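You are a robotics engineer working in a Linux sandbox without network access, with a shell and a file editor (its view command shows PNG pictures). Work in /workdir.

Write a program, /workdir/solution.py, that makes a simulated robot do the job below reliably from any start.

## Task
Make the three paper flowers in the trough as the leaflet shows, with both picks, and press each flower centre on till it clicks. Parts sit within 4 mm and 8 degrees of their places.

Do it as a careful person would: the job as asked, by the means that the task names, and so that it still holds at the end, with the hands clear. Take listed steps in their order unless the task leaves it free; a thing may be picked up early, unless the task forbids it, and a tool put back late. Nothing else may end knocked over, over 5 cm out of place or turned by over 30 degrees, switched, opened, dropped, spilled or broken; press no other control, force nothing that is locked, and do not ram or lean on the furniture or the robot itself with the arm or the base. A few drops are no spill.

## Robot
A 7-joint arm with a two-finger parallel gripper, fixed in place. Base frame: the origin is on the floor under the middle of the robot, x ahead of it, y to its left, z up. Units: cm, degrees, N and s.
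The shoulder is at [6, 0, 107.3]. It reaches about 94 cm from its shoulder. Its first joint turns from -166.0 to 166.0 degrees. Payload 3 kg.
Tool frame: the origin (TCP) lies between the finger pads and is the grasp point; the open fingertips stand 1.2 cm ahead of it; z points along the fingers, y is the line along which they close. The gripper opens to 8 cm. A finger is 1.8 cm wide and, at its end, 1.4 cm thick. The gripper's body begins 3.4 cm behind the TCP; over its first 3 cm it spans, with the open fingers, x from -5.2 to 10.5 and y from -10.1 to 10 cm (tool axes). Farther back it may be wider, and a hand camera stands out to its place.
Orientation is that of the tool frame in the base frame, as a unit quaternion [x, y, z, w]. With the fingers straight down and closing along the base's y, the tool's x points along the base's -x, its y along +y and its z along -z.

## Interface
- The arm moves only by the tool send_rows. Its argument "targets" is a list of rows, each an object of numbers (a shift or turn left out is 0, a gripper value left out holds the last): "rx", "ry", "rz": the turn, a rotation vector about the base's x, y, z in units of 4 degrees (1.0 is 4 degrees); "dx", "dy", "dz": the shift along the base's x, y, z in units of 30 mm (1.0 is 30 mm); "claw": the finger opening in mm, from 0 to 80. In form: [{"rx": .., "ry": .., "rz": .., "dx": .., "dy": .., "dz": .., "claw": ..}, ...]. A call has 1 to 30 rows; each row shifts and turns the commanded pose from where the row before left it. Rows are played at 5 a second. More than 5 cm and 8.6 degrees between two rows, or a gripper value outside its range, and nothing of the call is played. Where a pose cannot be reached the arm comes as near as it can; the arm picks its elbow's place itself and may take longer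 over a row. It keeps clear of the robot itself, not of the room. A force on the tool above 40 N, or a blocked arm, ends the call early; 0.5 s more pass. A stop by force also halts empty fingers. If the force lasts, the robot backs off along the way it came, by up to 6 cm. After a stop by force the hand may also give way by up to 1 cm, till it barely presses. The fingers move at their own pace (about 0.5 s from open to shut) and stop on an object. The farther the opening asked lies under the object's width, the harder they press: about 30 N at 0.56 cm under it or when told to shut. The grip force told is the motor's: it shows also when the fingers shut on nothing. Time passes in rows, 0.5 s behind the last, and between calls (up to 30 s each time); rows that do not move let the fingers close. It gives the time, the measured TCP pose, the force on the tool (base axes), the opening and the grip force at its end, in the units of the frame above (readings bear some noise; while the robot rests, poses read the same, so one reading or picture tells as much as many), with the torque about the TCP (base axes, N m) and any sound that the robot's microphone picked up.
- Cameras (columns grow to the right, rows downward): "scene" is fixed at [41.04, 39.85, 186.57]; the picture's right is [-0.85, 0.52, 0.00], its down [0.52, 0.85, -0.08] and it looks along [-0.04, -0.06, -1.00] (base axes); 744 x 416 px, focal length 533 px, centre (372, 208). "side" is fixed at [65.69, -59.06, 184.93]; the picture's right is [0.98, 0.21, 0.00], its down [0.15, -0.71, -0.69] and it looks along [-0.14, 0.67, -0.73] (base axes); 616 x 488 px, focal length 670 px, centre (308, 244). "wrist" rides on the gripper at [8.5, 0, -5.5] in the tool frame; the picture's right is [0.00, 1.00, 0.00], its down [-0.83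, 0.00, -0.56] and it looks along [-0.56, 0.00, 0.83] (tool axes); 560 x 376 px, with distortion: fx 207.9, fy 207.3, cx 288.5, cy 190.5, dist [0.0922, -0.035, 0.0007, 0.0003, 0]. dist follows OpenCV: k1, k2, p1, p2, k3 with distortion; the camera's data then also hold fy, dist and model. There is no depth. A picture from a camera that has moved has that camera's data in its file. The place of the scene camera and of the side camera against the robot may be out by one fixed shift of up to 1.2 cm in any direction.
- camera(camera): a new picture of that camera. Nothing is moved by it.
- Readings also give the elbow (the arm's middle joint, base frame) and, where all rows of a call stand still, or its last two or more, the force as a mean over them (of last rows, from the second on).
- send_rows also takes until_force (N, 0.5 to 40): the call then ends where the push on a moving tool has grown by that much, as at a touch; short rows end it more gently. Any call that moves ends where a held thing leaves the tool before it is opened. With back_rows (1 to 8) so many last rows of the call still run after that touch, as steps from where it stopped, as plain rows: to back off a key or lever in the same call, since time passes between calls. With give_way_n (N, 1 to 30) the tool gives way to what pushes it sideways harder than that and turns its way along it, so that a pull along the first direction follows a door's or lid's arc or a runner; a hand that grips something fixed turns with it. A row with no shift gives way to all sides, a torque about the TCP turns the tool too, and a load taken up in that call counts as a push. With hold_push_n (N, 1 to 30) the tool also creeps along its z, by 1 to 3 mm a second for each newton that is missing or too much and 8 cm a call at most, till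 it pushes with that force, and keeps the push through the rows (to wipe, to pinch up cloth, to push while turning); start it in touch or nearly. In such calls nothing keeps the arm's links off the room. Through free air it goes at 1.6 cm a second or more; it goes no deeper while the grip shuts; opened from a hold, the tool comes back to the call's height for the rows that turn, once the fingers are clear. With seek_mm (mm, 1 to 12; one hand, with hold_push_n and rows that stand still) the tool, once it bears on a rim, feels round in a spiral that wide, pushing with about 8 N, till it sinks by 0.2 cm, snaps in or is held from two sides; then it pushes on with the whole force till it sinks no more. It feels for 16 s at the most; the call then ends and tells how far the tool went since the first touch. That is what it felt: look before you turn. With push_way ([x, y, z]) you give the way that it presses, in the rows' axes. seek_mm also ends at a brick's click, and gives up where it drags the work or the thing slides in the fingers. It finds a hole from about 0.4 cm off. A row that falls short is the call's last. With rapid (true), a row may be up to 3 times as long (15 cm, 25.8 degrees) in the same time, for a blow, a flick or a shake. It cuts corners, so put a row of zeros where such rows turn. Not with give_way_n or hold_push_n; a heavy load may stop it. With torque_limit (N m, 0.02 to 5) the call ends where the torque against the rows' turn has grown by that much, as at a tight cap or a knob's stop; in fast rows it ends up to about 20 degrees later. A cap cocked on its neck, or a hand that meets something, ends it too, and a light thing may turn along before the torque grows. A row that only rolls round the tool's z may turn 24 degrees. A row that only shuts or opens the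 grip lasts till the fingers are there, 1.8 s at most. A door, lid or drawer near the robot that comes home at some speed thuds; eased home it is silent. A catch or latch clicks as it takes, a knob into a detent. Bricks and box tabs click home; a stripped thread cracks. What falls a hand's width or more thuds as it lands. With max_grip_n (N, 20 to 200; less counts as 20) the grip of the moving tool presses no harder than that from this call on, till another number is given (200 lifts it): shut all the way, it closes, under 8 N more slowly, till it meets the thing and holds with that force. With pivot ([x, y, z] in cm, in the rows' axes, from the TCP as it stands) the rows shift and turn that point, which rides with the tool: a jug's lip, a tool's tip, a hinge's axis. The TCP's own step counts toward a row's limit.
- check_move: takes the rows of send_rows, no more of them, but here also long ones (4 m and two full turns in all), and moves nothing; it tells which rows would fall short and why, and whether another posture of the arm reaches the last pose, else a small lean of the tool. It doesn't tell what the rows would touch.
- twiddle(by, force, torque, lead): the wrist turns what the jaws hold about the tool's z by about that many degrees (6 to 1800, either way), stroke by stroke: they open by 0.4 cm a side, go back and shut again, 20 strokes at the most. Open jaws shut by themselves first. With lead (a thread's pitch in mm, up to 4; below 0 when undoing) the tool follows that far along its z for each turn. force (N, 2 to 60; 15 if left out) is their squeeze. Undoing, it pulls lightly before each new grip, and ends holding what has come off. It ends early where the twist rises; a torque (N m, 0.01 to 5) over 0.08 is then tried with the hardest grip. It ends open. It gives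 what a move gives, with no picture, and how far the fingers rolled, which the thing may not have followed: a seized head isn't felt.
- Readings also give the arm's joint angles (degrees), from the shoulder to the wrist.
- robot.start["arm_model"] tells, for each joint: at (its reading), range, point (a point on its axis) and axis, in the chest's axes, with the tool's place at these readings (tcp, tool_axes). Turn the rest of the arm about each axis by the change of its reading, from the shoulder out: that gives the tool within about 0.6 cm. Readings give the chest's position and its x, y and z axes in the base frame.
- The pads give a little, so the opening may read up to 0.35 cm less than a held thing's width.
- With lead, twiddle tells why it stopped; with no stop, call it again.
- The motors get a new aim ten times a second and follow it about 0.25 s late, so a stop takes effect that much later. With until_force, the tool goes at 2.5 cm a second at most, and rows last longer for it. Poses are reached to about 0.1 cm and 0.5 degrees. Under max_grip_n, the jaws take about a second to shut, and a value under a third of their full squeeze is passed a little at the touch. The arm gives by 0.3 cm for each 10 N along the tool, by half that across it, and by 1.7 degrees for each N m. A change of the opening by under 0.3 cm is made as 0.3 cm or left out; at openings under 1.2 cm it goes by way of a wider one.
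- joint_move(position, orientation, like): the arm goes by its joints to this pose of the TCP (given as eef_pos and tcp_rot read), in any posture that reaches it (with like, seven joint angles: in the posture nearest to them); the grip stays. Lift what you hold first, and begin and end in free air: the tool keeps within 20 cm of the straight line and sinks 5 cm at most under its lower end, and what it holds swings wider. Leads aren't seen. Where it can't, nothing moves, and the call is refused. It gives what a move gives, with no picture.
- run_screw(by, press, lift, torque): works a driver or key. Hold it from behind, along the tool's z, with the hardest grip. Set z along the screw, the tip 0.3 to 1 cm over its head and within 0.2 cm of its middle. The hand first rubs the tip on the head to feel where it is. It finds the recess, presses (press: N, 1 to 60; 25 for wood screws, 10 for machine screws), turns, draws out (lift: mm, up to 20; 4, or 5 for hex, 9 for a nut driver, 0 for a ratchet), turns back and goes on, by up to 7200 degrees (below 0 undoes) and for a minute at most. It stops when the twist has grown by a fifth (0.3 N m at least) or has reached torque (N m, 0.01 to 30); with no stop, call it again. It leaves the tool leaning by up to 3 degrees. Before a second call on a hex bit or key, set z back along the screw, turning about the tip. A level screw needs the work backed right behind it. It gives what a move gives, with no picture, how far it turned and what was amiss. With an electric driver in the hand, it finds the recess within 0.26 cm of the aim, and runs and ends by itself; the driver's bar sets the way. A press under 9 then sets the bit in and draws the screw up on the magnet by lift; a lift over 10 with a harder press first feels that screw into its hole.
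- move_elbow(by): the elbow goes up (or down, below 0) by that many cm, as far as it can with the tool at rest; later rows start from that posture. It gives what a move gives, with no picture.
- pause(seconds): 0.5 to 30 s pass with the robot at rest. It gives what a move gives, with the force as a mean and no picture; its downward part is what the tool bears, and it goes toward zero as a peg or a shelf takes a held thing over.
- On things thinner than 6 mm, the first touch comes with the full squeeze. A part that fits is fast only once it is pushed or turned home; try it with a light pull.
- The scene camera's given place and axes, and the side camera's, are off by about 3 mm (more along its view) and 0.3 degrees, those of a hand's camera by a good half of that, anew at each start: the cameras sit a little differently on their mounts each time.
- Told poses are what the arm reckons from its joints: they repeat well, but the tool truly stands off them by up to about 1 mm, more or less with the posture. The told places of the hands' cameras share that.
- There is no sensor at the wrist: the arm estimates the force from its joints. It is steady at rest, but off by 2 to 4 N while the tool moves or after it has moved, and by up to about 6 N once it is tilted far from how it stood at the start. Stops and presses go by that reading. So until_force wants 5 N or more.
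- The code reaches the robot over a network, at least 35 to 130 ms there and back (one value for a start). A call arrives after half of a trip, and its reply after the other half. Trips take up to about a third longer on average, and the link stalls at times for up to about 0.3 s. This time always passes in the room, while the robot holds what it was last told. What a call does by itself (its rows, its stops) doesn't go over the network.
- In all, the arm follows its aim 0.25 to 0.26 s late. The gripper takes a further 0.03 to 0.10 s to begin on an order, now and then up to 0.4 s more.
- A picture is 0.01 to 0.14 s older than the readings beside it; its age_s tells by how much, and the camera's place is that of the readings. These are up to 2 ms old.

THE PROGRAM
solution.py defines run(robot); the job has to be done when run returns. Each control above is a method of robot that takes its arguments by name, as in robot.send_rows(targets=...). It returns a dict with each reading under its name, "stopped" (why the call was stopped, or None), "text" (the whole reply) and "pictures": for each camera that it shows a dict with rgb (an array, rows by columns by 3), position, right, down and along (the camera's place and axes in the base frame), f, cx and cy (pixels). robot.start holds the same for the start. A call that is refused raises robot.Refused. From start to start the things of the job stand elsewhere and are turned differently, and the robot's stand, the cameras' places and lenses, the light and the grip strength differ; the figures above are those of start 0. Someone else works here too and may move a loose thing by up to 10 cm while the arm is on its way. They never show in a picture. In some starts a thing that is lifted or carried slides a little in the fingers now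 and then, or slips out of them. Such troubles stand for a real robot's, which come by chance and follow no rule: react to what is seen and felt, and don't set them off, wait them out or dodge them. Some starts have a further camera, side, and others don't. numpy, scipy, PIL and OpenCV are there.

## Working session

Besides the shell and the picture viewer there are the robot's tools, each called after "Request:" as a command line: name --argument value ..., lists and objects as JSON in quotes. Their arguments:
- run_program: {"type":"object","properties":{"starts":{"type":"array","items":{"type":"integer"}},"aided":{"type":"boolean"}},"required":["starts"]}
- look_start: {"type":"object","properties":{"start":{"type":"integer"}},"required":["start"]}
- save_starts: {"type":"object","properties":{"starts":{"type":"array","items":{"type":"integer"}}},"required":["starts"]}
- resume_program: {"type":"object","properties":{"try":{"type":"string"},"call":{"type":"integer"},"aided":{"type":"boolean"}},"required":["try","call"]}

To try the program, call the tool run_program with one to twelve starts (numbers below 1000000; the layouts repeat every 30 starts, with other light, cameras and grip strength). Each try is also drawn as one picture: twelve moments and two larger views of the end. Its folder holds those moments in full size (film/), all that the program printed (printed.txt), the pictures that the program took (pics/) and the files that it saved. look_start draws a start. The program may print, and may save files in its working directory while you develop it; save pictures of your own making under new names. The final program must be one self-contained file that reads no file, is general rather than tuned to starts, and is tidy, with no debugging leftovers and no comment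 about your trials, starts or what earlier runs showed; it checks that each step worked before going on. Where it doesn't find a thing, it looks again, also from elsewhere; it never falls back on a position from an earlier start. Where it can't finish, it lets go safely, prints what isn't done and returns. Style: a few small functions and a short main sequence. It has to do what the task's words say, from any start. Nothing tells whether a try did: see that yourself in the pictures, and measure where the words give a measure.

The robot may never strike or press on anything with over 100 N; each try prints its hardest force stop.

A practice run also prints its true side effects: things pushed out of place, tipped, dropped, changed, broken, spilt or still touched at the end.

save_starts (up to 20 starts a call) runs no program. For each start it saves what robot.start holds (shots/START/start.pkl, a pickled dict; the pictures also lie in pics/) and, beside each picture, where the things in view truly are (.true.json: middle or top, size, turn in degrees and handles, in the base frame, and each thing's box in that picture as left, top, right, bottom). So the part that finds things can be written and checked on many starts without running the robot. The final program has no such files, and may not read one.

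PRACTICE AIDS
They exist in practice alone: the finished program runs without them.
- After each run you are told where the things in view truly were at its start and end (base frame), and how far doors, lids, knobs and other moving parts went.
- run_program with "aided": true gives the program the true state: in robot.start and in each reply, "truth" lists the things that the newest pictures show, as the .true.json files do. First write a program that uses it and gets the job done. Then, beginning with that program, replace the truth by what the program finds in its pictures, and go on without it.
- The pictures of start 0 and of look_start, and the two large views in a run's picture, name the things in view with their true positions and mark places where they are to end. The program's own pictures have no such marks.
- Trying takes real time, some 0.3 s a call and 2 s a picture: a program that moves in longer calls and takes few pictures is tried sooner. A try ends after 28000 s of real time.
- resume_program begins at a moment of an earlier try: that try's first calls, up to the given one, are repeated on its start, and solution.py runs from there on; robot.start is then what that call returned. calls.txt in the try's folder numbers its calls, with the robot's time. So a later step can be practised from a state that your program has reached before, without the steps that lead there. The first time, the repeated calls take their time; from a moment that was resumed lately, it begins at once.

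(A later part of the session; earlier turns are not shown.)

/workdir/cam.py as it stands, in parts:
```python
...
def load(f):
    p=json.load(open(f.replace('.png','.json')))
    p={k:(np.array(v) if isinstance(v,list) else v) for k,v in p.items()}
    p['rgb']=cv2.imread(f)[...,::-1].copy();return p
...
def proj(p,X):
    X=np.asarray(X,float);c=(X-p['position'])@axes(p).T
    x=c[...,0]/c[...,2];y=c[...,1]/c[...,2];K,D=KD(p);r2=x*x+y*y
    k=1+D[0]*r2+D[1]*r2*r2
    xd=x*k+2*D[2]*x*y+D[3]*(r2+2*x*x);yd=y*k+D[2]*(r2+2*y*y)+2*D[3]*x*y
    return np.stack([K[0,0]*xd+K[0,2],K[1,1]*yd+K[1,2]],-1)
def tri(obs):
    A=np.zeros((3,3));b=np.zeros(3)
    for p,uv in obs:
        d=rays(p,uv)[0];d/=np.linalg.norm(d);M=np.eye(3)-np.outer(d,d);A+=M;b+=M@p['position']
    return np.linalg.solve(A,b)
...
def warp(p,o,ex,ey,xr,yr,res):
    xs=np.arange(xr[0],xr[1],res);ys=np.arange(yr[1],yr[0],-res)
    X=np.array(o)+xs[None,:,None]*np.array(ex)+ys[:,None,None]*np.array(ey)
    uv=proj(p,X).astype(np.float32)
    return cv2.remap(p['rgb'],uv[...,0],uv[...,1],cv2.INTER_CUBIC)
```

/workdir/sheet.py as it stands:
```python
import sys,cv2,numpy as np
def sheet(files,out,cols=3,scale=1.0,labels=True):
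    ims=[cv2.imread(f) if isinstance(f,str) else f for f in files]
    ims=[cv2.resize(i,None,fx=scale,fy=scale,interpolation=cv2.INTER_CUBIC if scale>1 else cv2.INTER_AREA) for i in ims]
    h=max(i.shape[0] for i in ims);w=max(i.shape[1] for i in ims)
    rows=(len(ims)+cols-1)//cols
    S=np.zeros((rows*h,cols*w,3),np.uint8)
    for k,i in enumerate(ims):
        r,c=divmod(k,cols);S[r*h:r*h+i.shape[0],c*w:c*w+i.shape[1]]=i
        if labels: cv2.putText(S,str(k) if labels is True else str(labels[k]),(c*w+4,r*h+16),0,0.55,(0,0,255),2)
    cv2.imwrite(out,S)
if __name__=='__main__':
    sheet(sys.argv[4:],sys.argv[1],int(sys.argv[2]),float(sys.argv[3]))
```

View /workdir/tmp/leaflet.png

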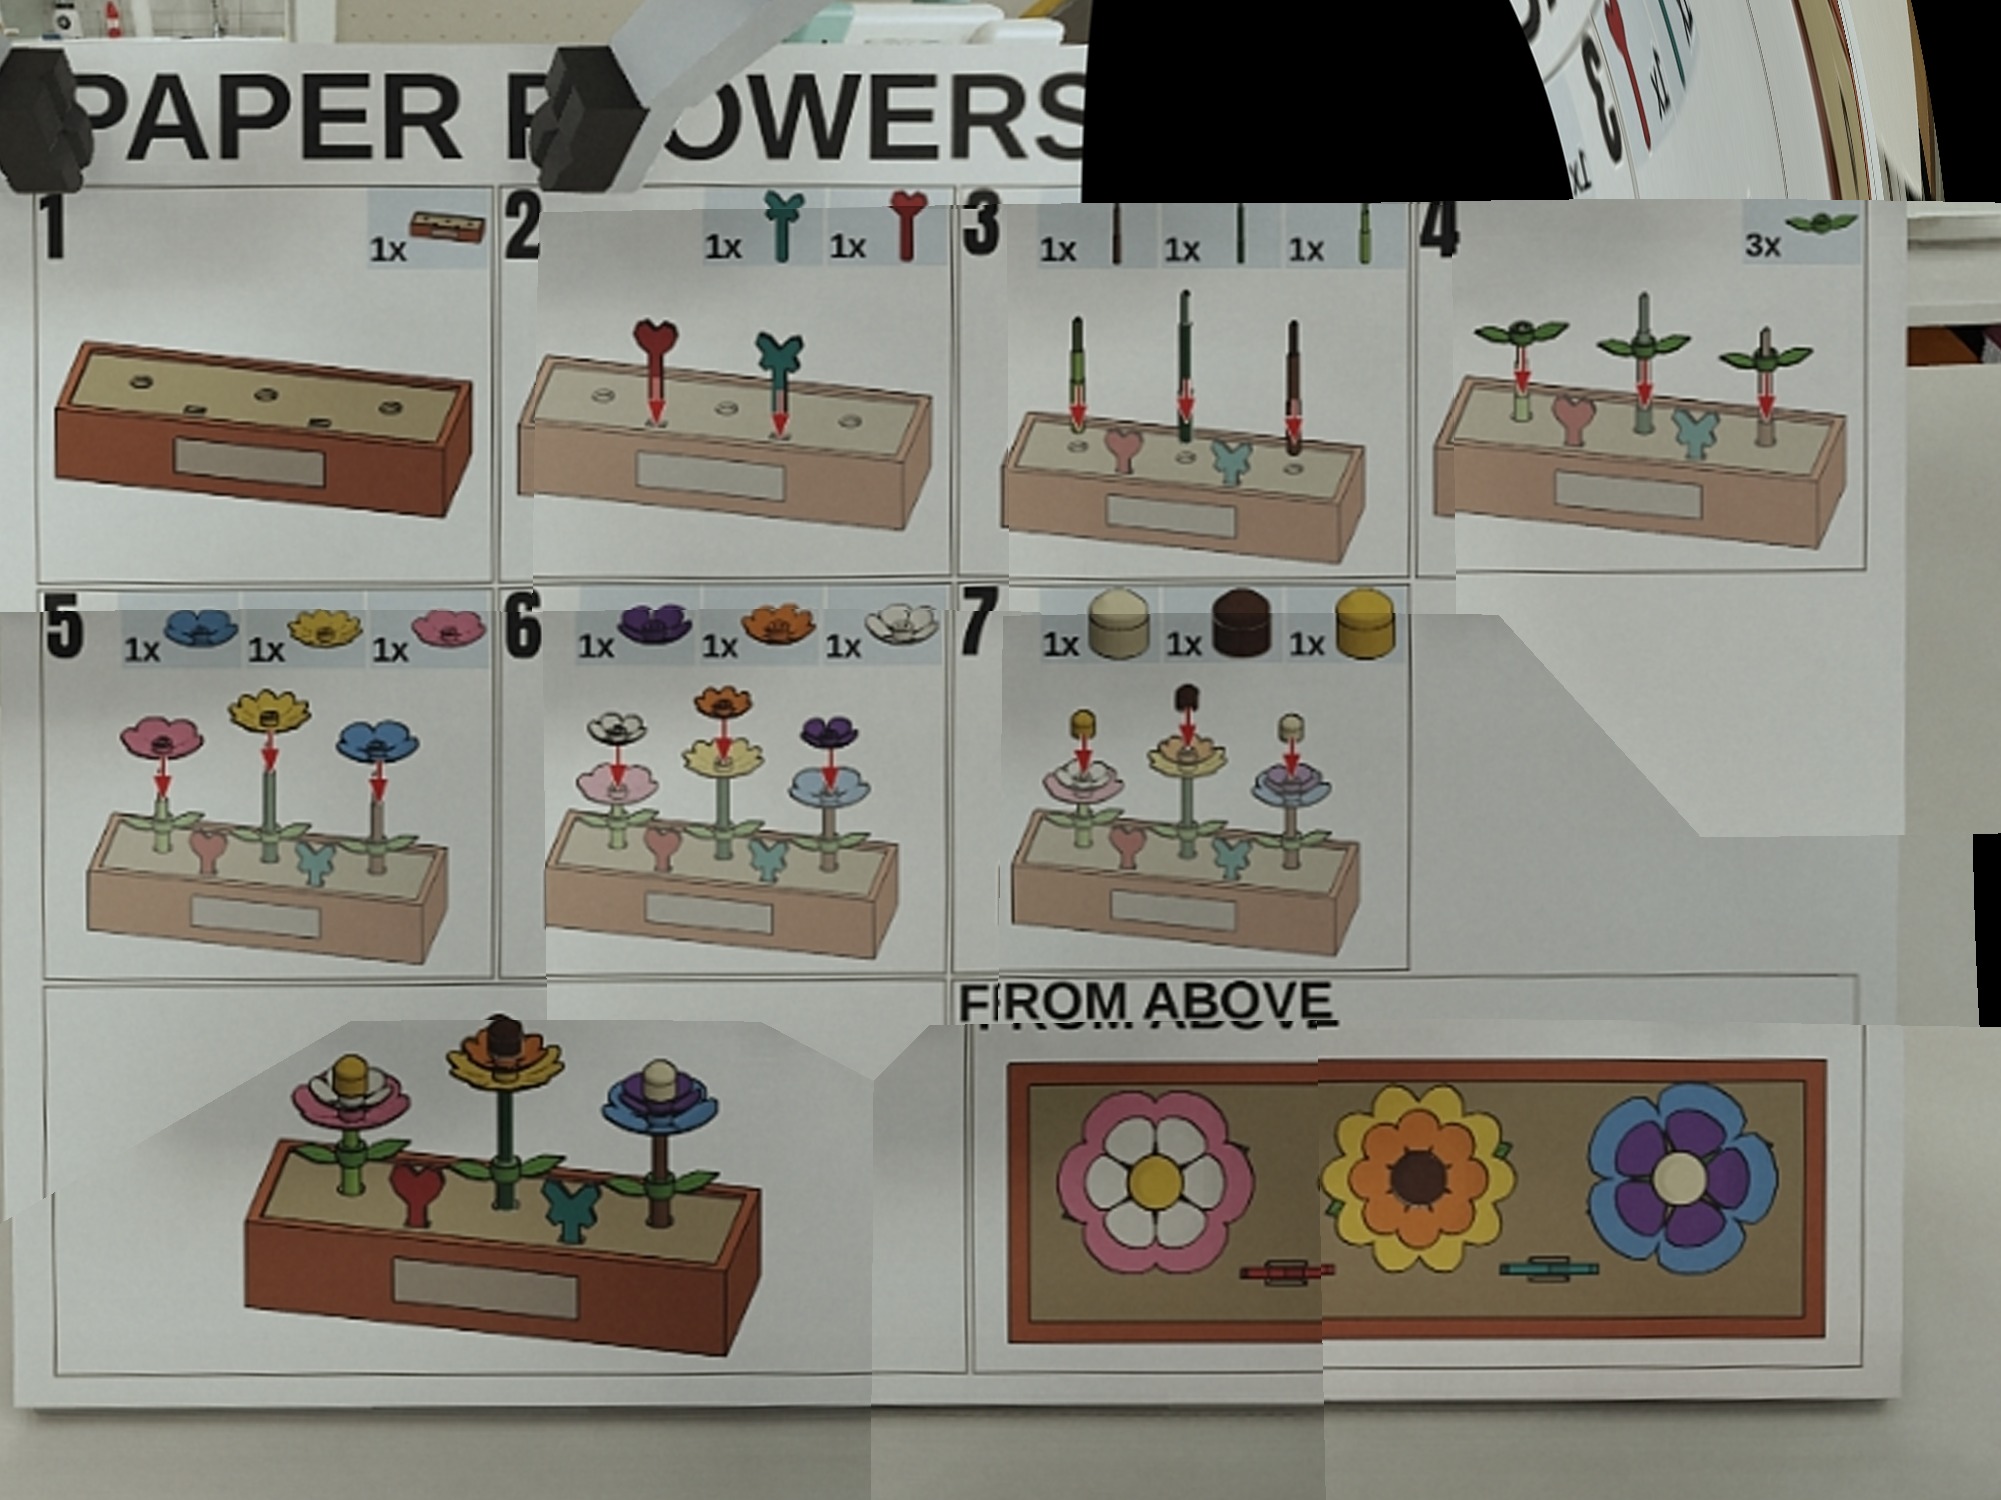

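```bash
cd /workdir; P=runs/005_start0/pics; python3 sheet.py tmp/a.png 2 1.75 $P/{027,030,033,036,038,044}_wrist.png;  python3 sheet.py tmp/b.png 2 1.75 $P/{046,052,054,059,062,064}_wrist.png; python3 sheet.py tmp/c.png 2 1.75 $P/{067,070}_wrist.png
```

```text
(no output)
```

View /workdir/tmp/a.png

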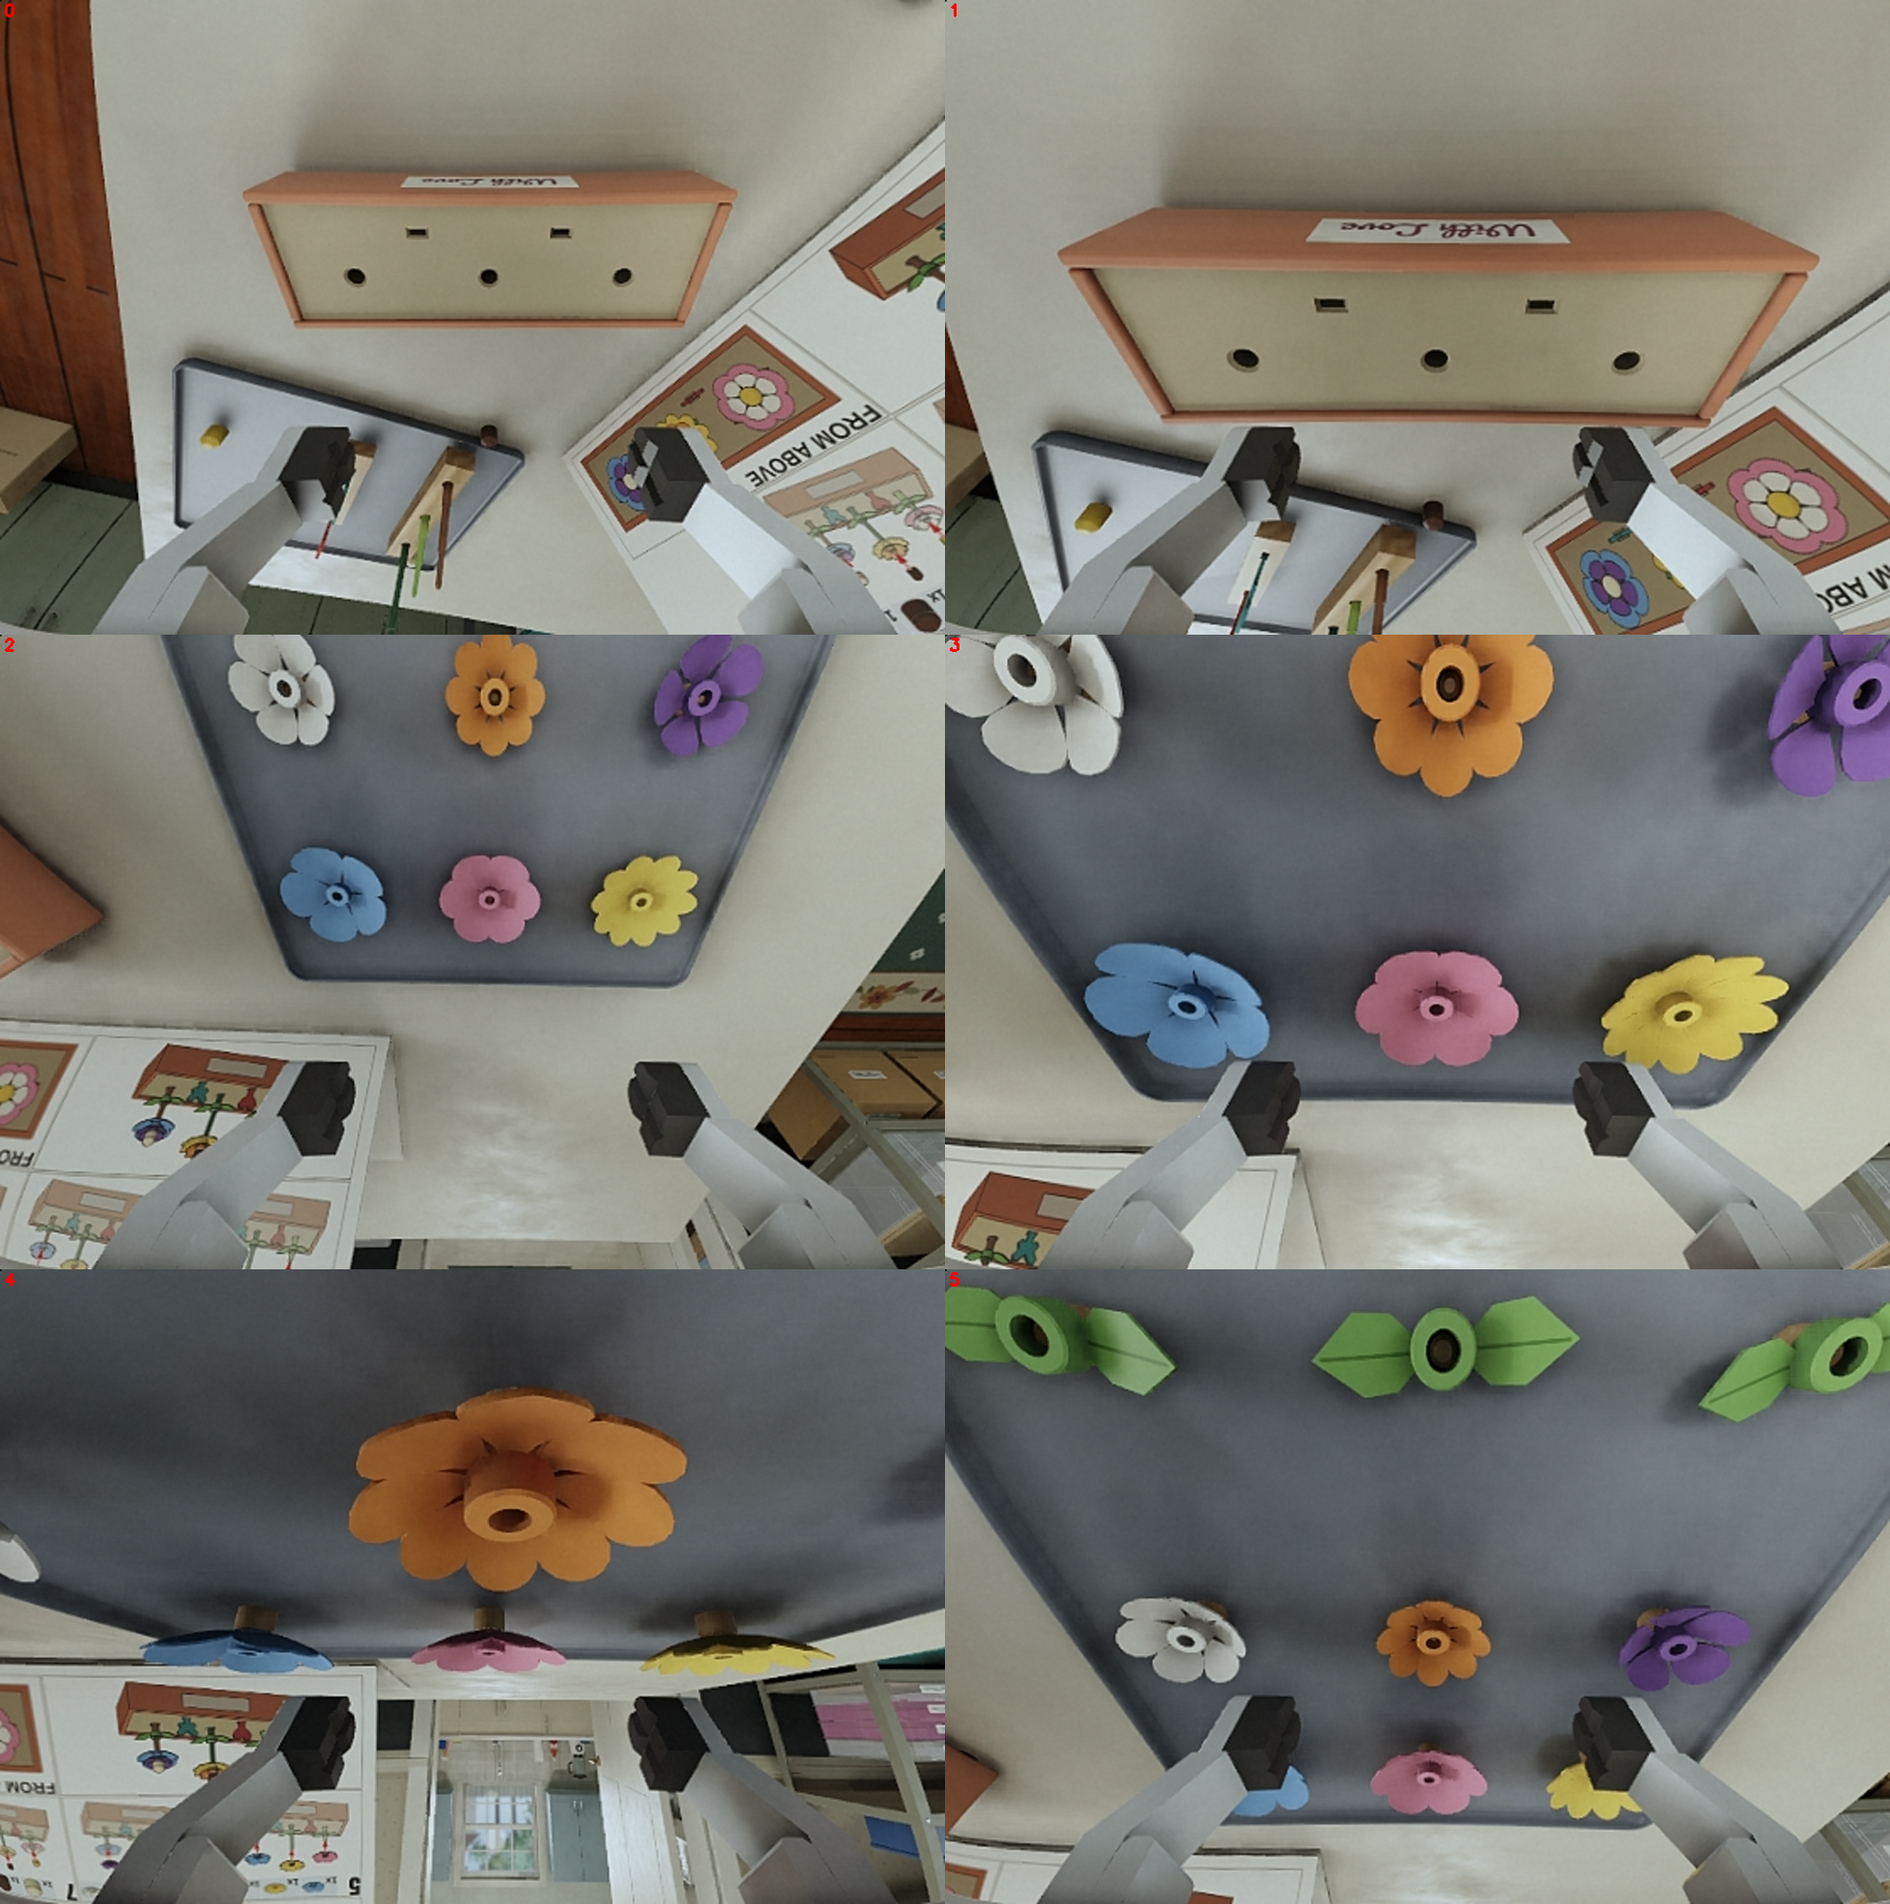

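View /workdir/tmp/b.png

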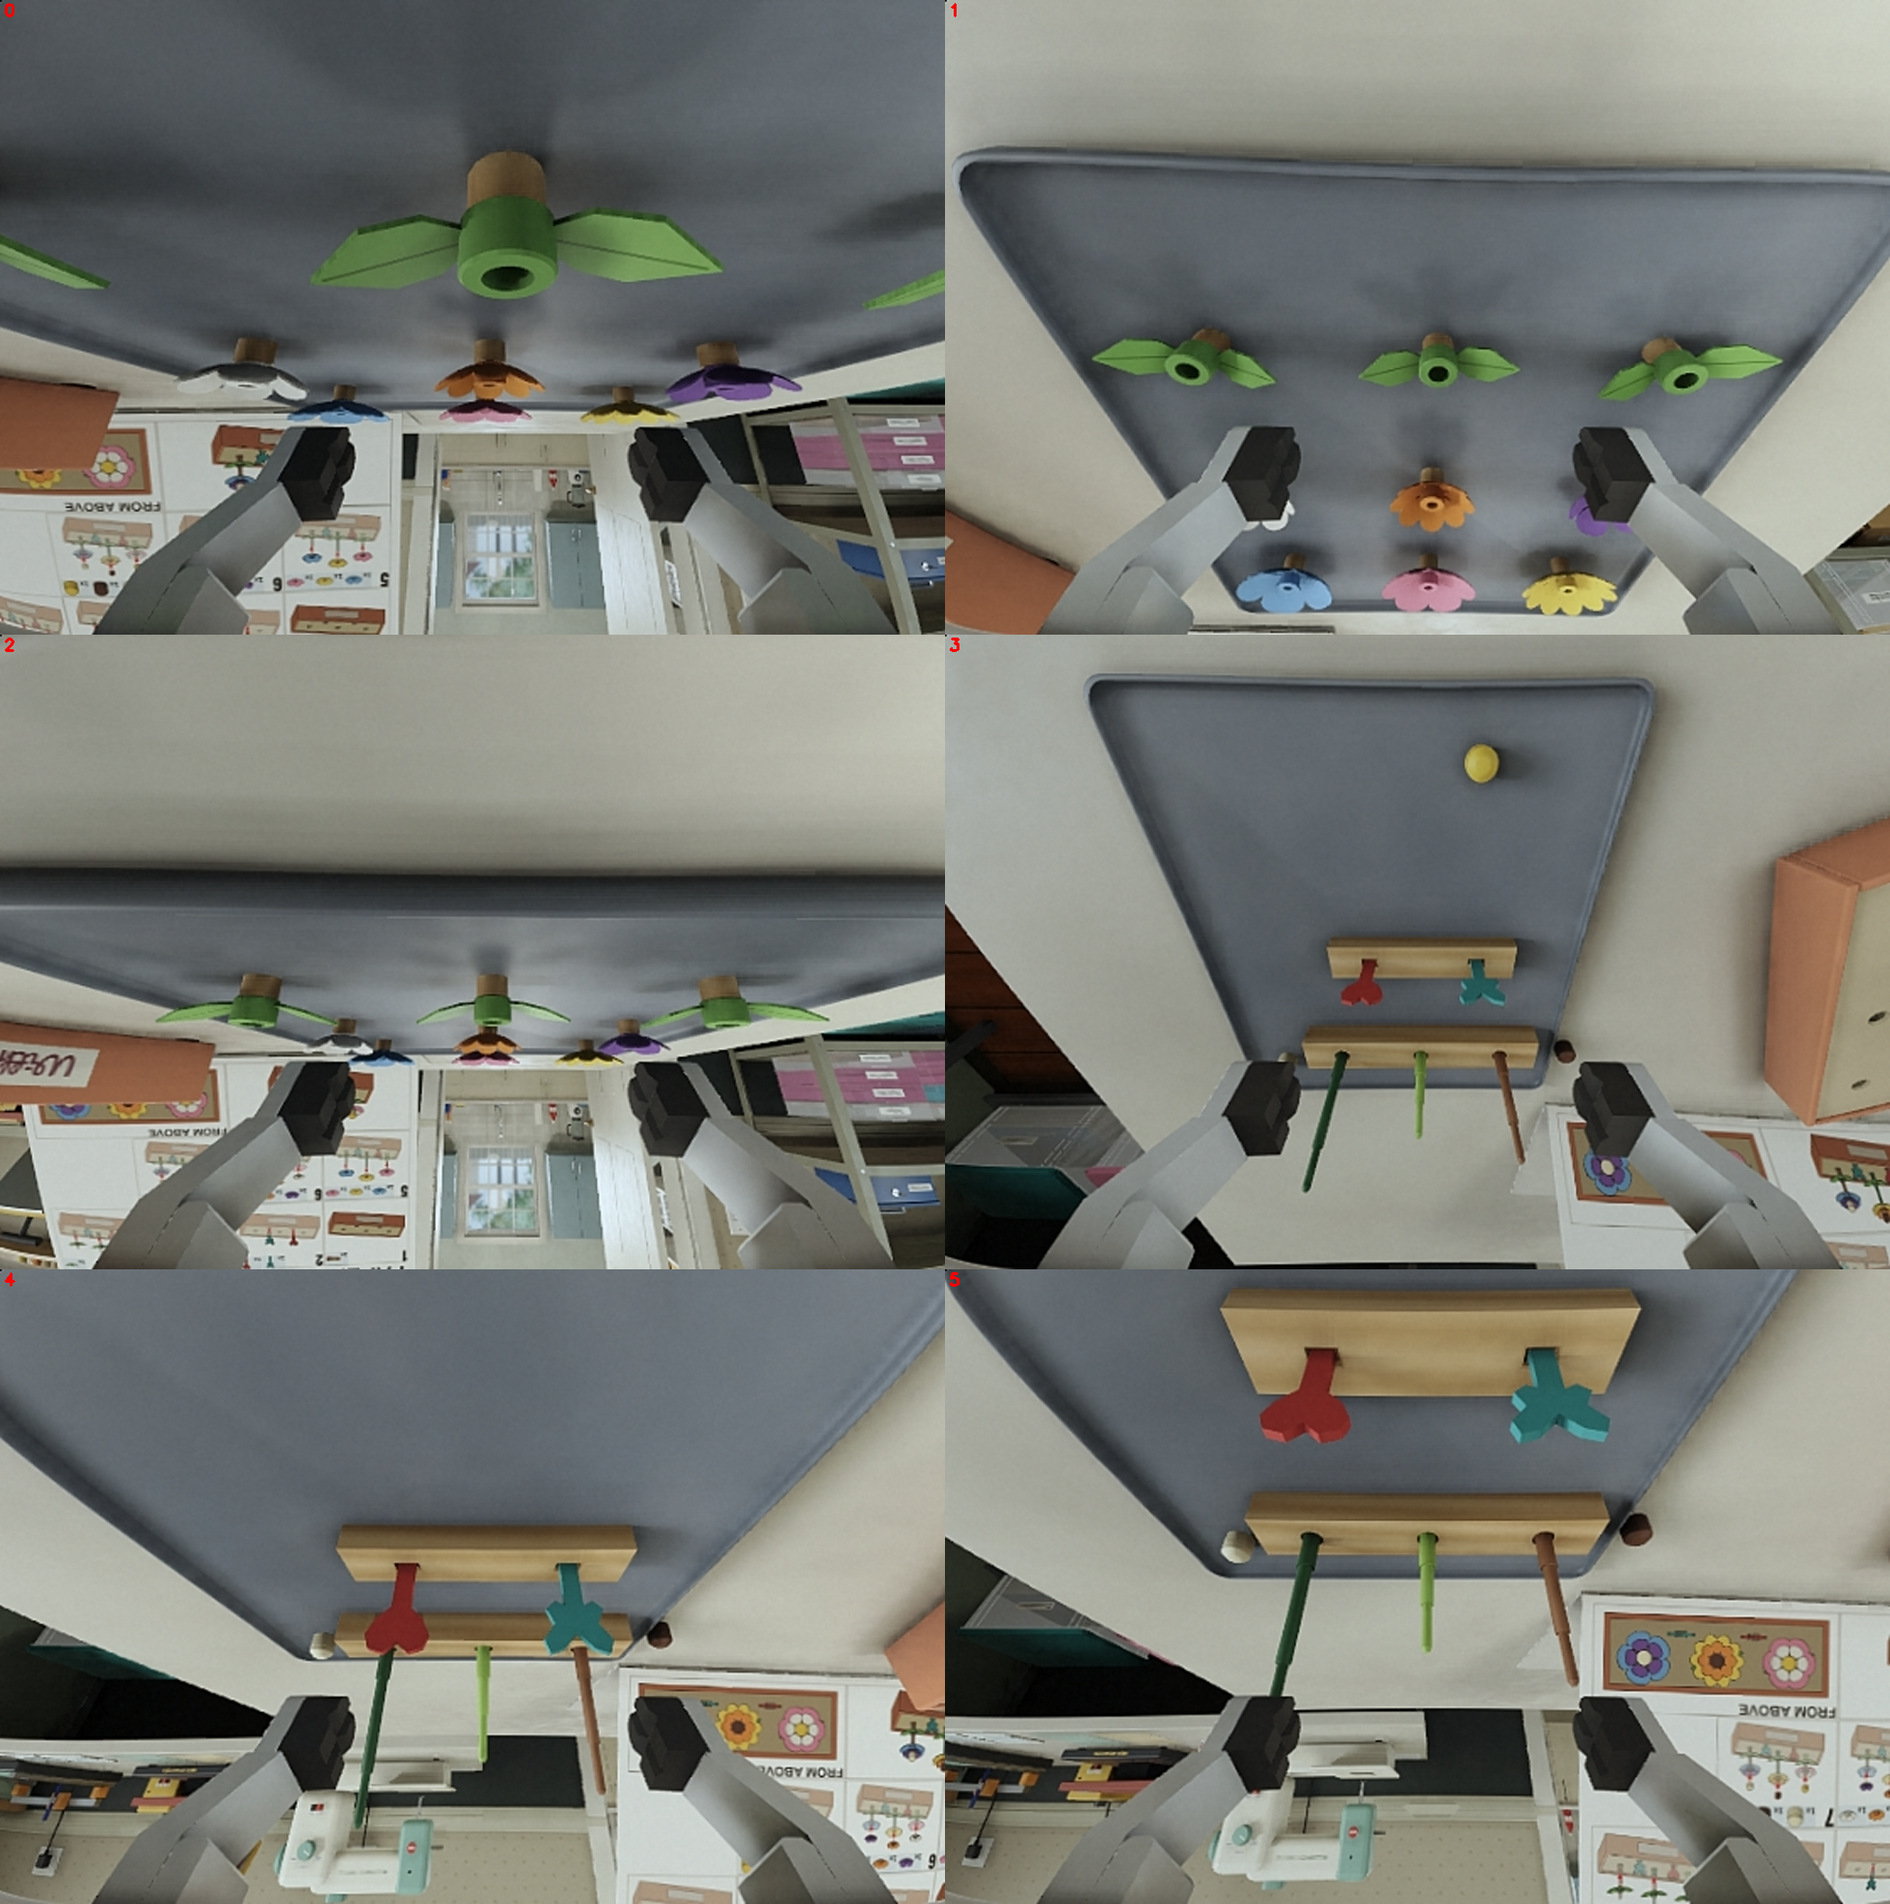

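View /workdir/tmp/c.png

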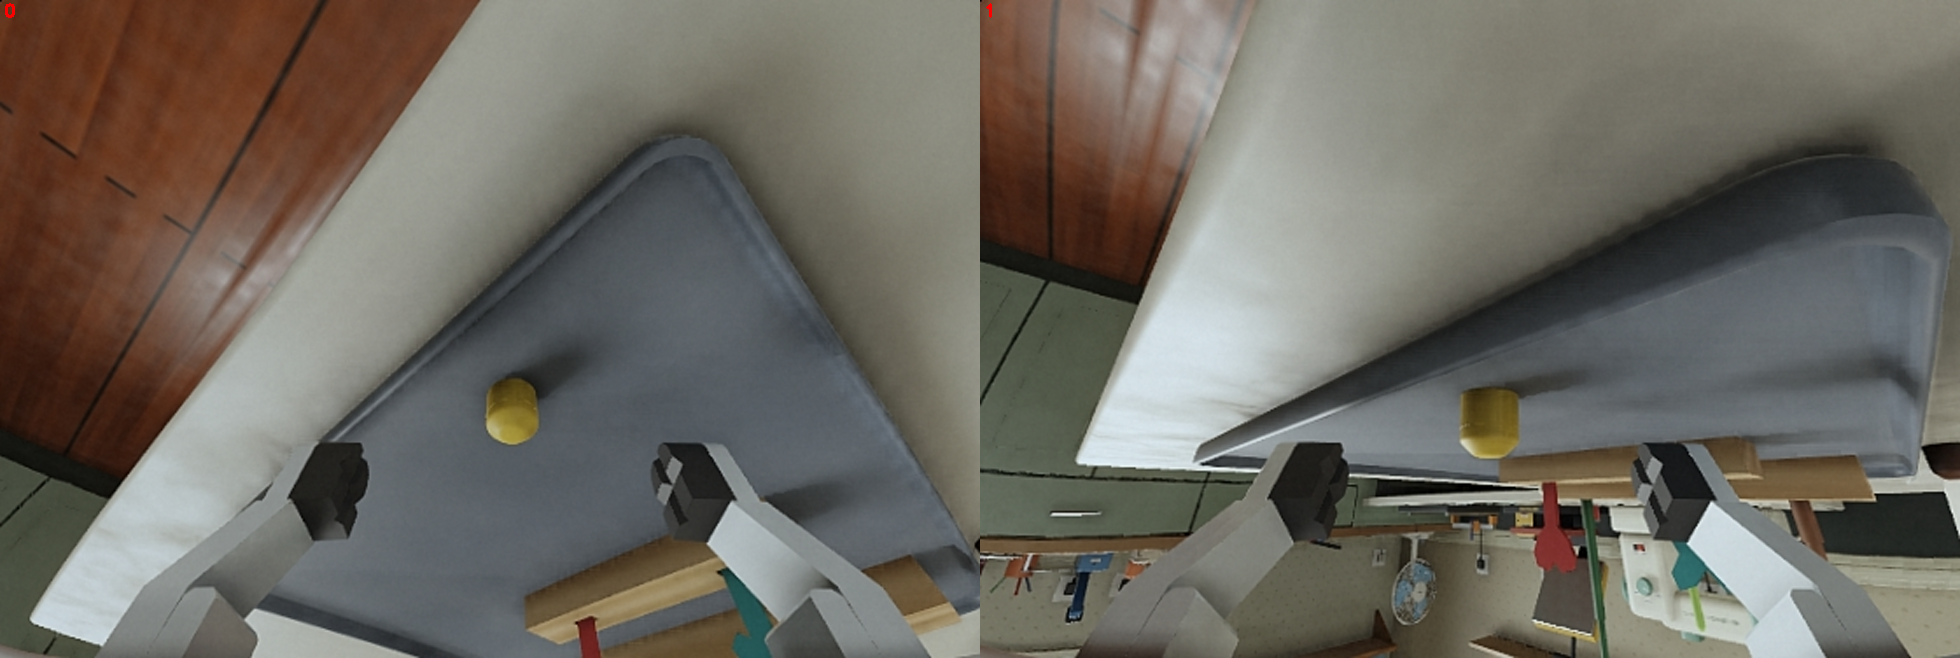

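```bash
cd /workdir; cat >> cam.py <<'E'
def grid(im,xr,yr,res,step=0.5):
    im=np.ascontiguousarray(im[...,::-1]).copy();o=im.copy()
    for x in np.arange(np.ceil(xr[0]/step)*step,xr[1],step):
        u=int(round((x-xr[0])/res));cv2.line(o,(u,0),(u,im.shape[0]),(255,255,255) if abs(x-round(x))<1e-6 else (0,0,0),1)
    for y in np.arange(np.ceil(yr[0]/step)*step,yr[1],step):
        u=int(round((yr[1]-y)/res));cv2.line(o,(0,u),(im.shape[1],u),(255,255,255) if abs(y-round(y))<1e-6 else (0,0,0),1)
    im=cv2.addWeighted(im,.75,o,.25,0)
    for x in np.arange(np.ceil(xr[0]),xr[1]): cv2.putText(im,'%d'%x,(int((x-xr[0])/res)+2,12),0,.4,(0,0,255),1)
    for y in np.arange(np.ceil(yr[0]),yr[1]): cv2.putText(im,'%d'%y,(2,int((yr[1]-y)/res)-2),0,.4,(0,0,255),1)
    return im
def dirv(a): return np.array([np.cos(np.radians(a)),np.sin(np.radians(a)),0])
UP=np.array([0,0,1.])
E
cat > t1.py <<'E'
from cam import *
from sheet import sheet
P='runs/005_start0/pics/%03d_wrist.png'
a=load(P%62);b=load(P%64)
ims=[]
for p in (a,b):
    xr,yr=(-8,8),(76,88.5);ims.append(grid(warp(p,[77.15,15.6,0],dirv(-45),UP,xr,yr,.018),xr,yr,.018))
for p in (a,b):
    xr,yr=(-8,8),(75,82);ims.append(grid(warp(p,np.array([70.65,9.45,0])-dirv(45)*.15,dirv(-45),UP,xr,yr,.018),xr,yr,.018))
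sheet(ims,'tmp/a.png',2)
# trough holes
def blobs(p):
    g=cv2.cvtColor(p['rgb'],cv2.COLOR_RGB2GRAY);n,l,s,c=cv2.connectedComponentsWithStats((g<60).astype(np.uint8))
    return [c[i] for i in range(1,n) if 15<s[i,4]<300]
a=load(P%27);b=load(P%30)
for u in blobs(a):
    for v in blobs(b):
        X=tri([(a,u),(b,v)])
        if np.linalg.norm(proj(a,X)-u)<1 and 78<X[2]<81: print(X.round(2),((X-[50.8,32.3,0])@np.array([dirv(-110),dirv(-20)]).T).round(2))
xr,yr=(-13,13),(-5,5)
sheet([grid(warp(p,[50.8,32.3,z],dirv(-110),dirv(-20),xr,yr,.018),xr,yr,.018) for p,z in ((a,79.5),(b,79.5))],'tmp/b.png',1)
E
python3 t1.py
```

```text
[50.15 36.44 79.79] [-3.66 -2.03]
[47.57 29.52 79.85] [ 3.72 -2.08]
[48.8  25.12 79.64] [7.43 0.58]
[53.9  39.11 79.68] [-7.46  0.58]
[51.35 32.13 79.66] [-0.03  0.58]
```

View /workdir/tmp/a.png

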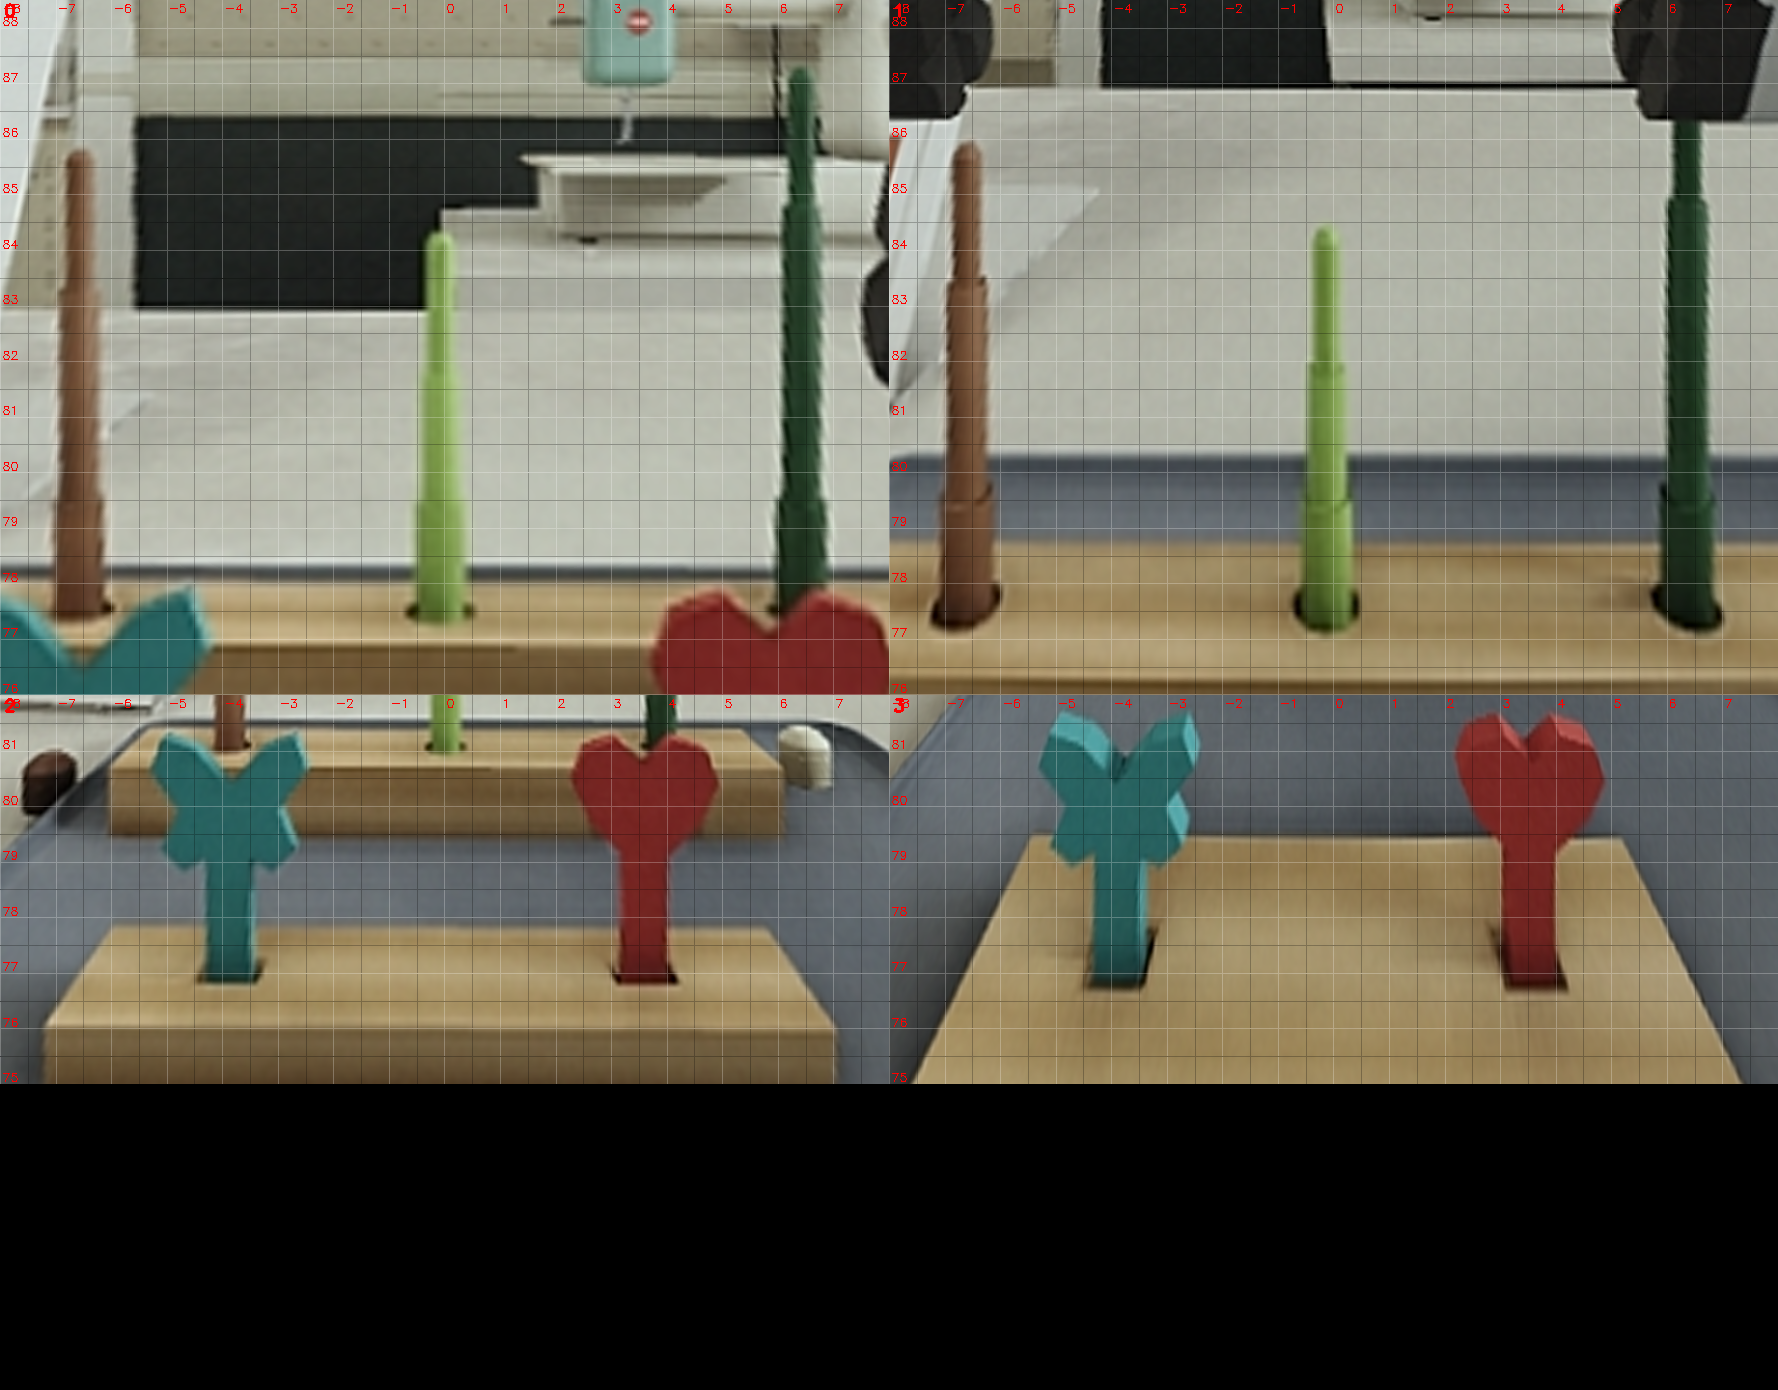

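View /workdir/tmp/b.png

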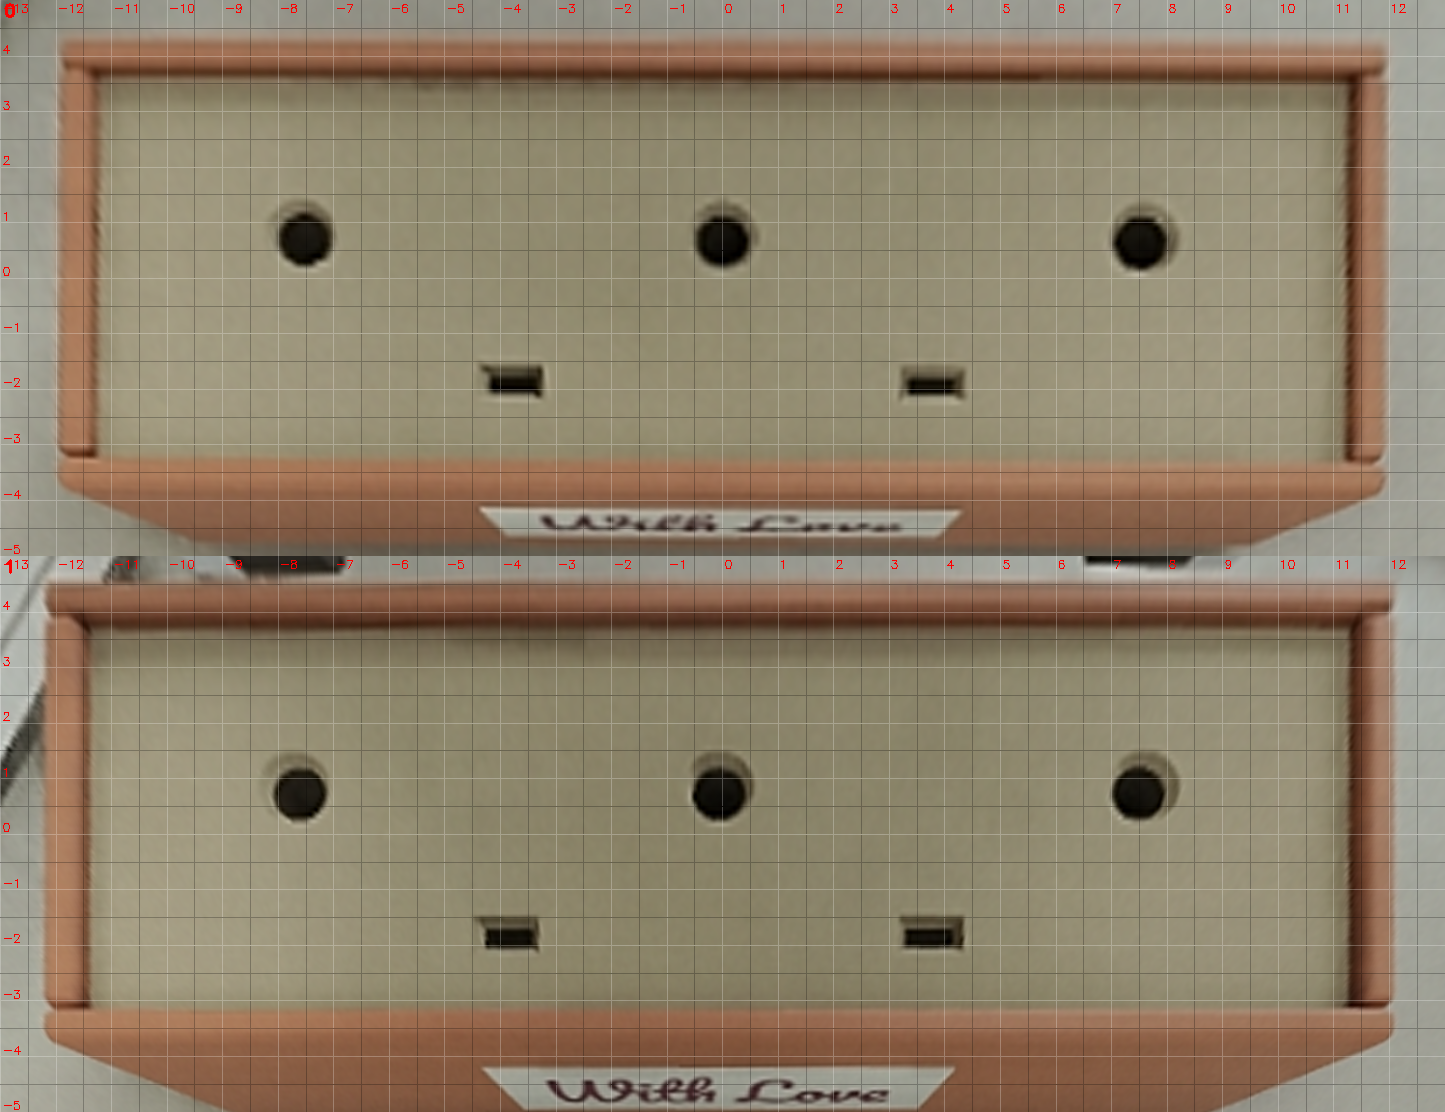

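```bash
cd /workdir; cat > t1.py <<'E'
from cam import *
from sheet import sheet
P='runs/005_start0/pics/%03d_wrist.png'
ims=[]
res=.0125
def side(n,c,h=-45):
    xr,yr=(-3.2,3.2),(75,78.5);ims.append(grid(warp(load(P%n),[c[0],c[1],0],dirv(h),UP,xr,yr,res),xr,yr,res))
side(38,[32.8,59.7]);side(46,[26.3,53.4]);side(54,[20.2,47.5]);side(70,[59.8,3.0],-90);side(46,[20.2,47.5]);side(38,[26.3,53.4])
sheet(ims,'tmp/a.png',3)
ims=[]
def top(n,c,z,h=-46):
    xr,yr=(-3.2,3.2),(-3.2,3.2);ims.append(grid(warp(load(P%n),[c[0],c[1],z],dirv(h),dirv(h+90),xr,yr,res),xr,yr,res))
top(36,[32.8,59.7],77.35);top(36,[38.8,53.5],77.35);top(36,[26.9,65.8],77.35);top(36,[26.3,53.4],77.2);top(33,[32.2,47.3],77.2);top(44,[20.2,47.5],77.15)
sheet(ims,'tmp/b.png',3)
E
python3 t1.py; python3 -c "
import cv2,numpy as np
a=cv2.imread('tmp/a.png');b=cv2.imread('tmp/b.png');cv2.imwrite('tmp/a.png',np.vstack([a,b]))"
```

```text
(no output)
```

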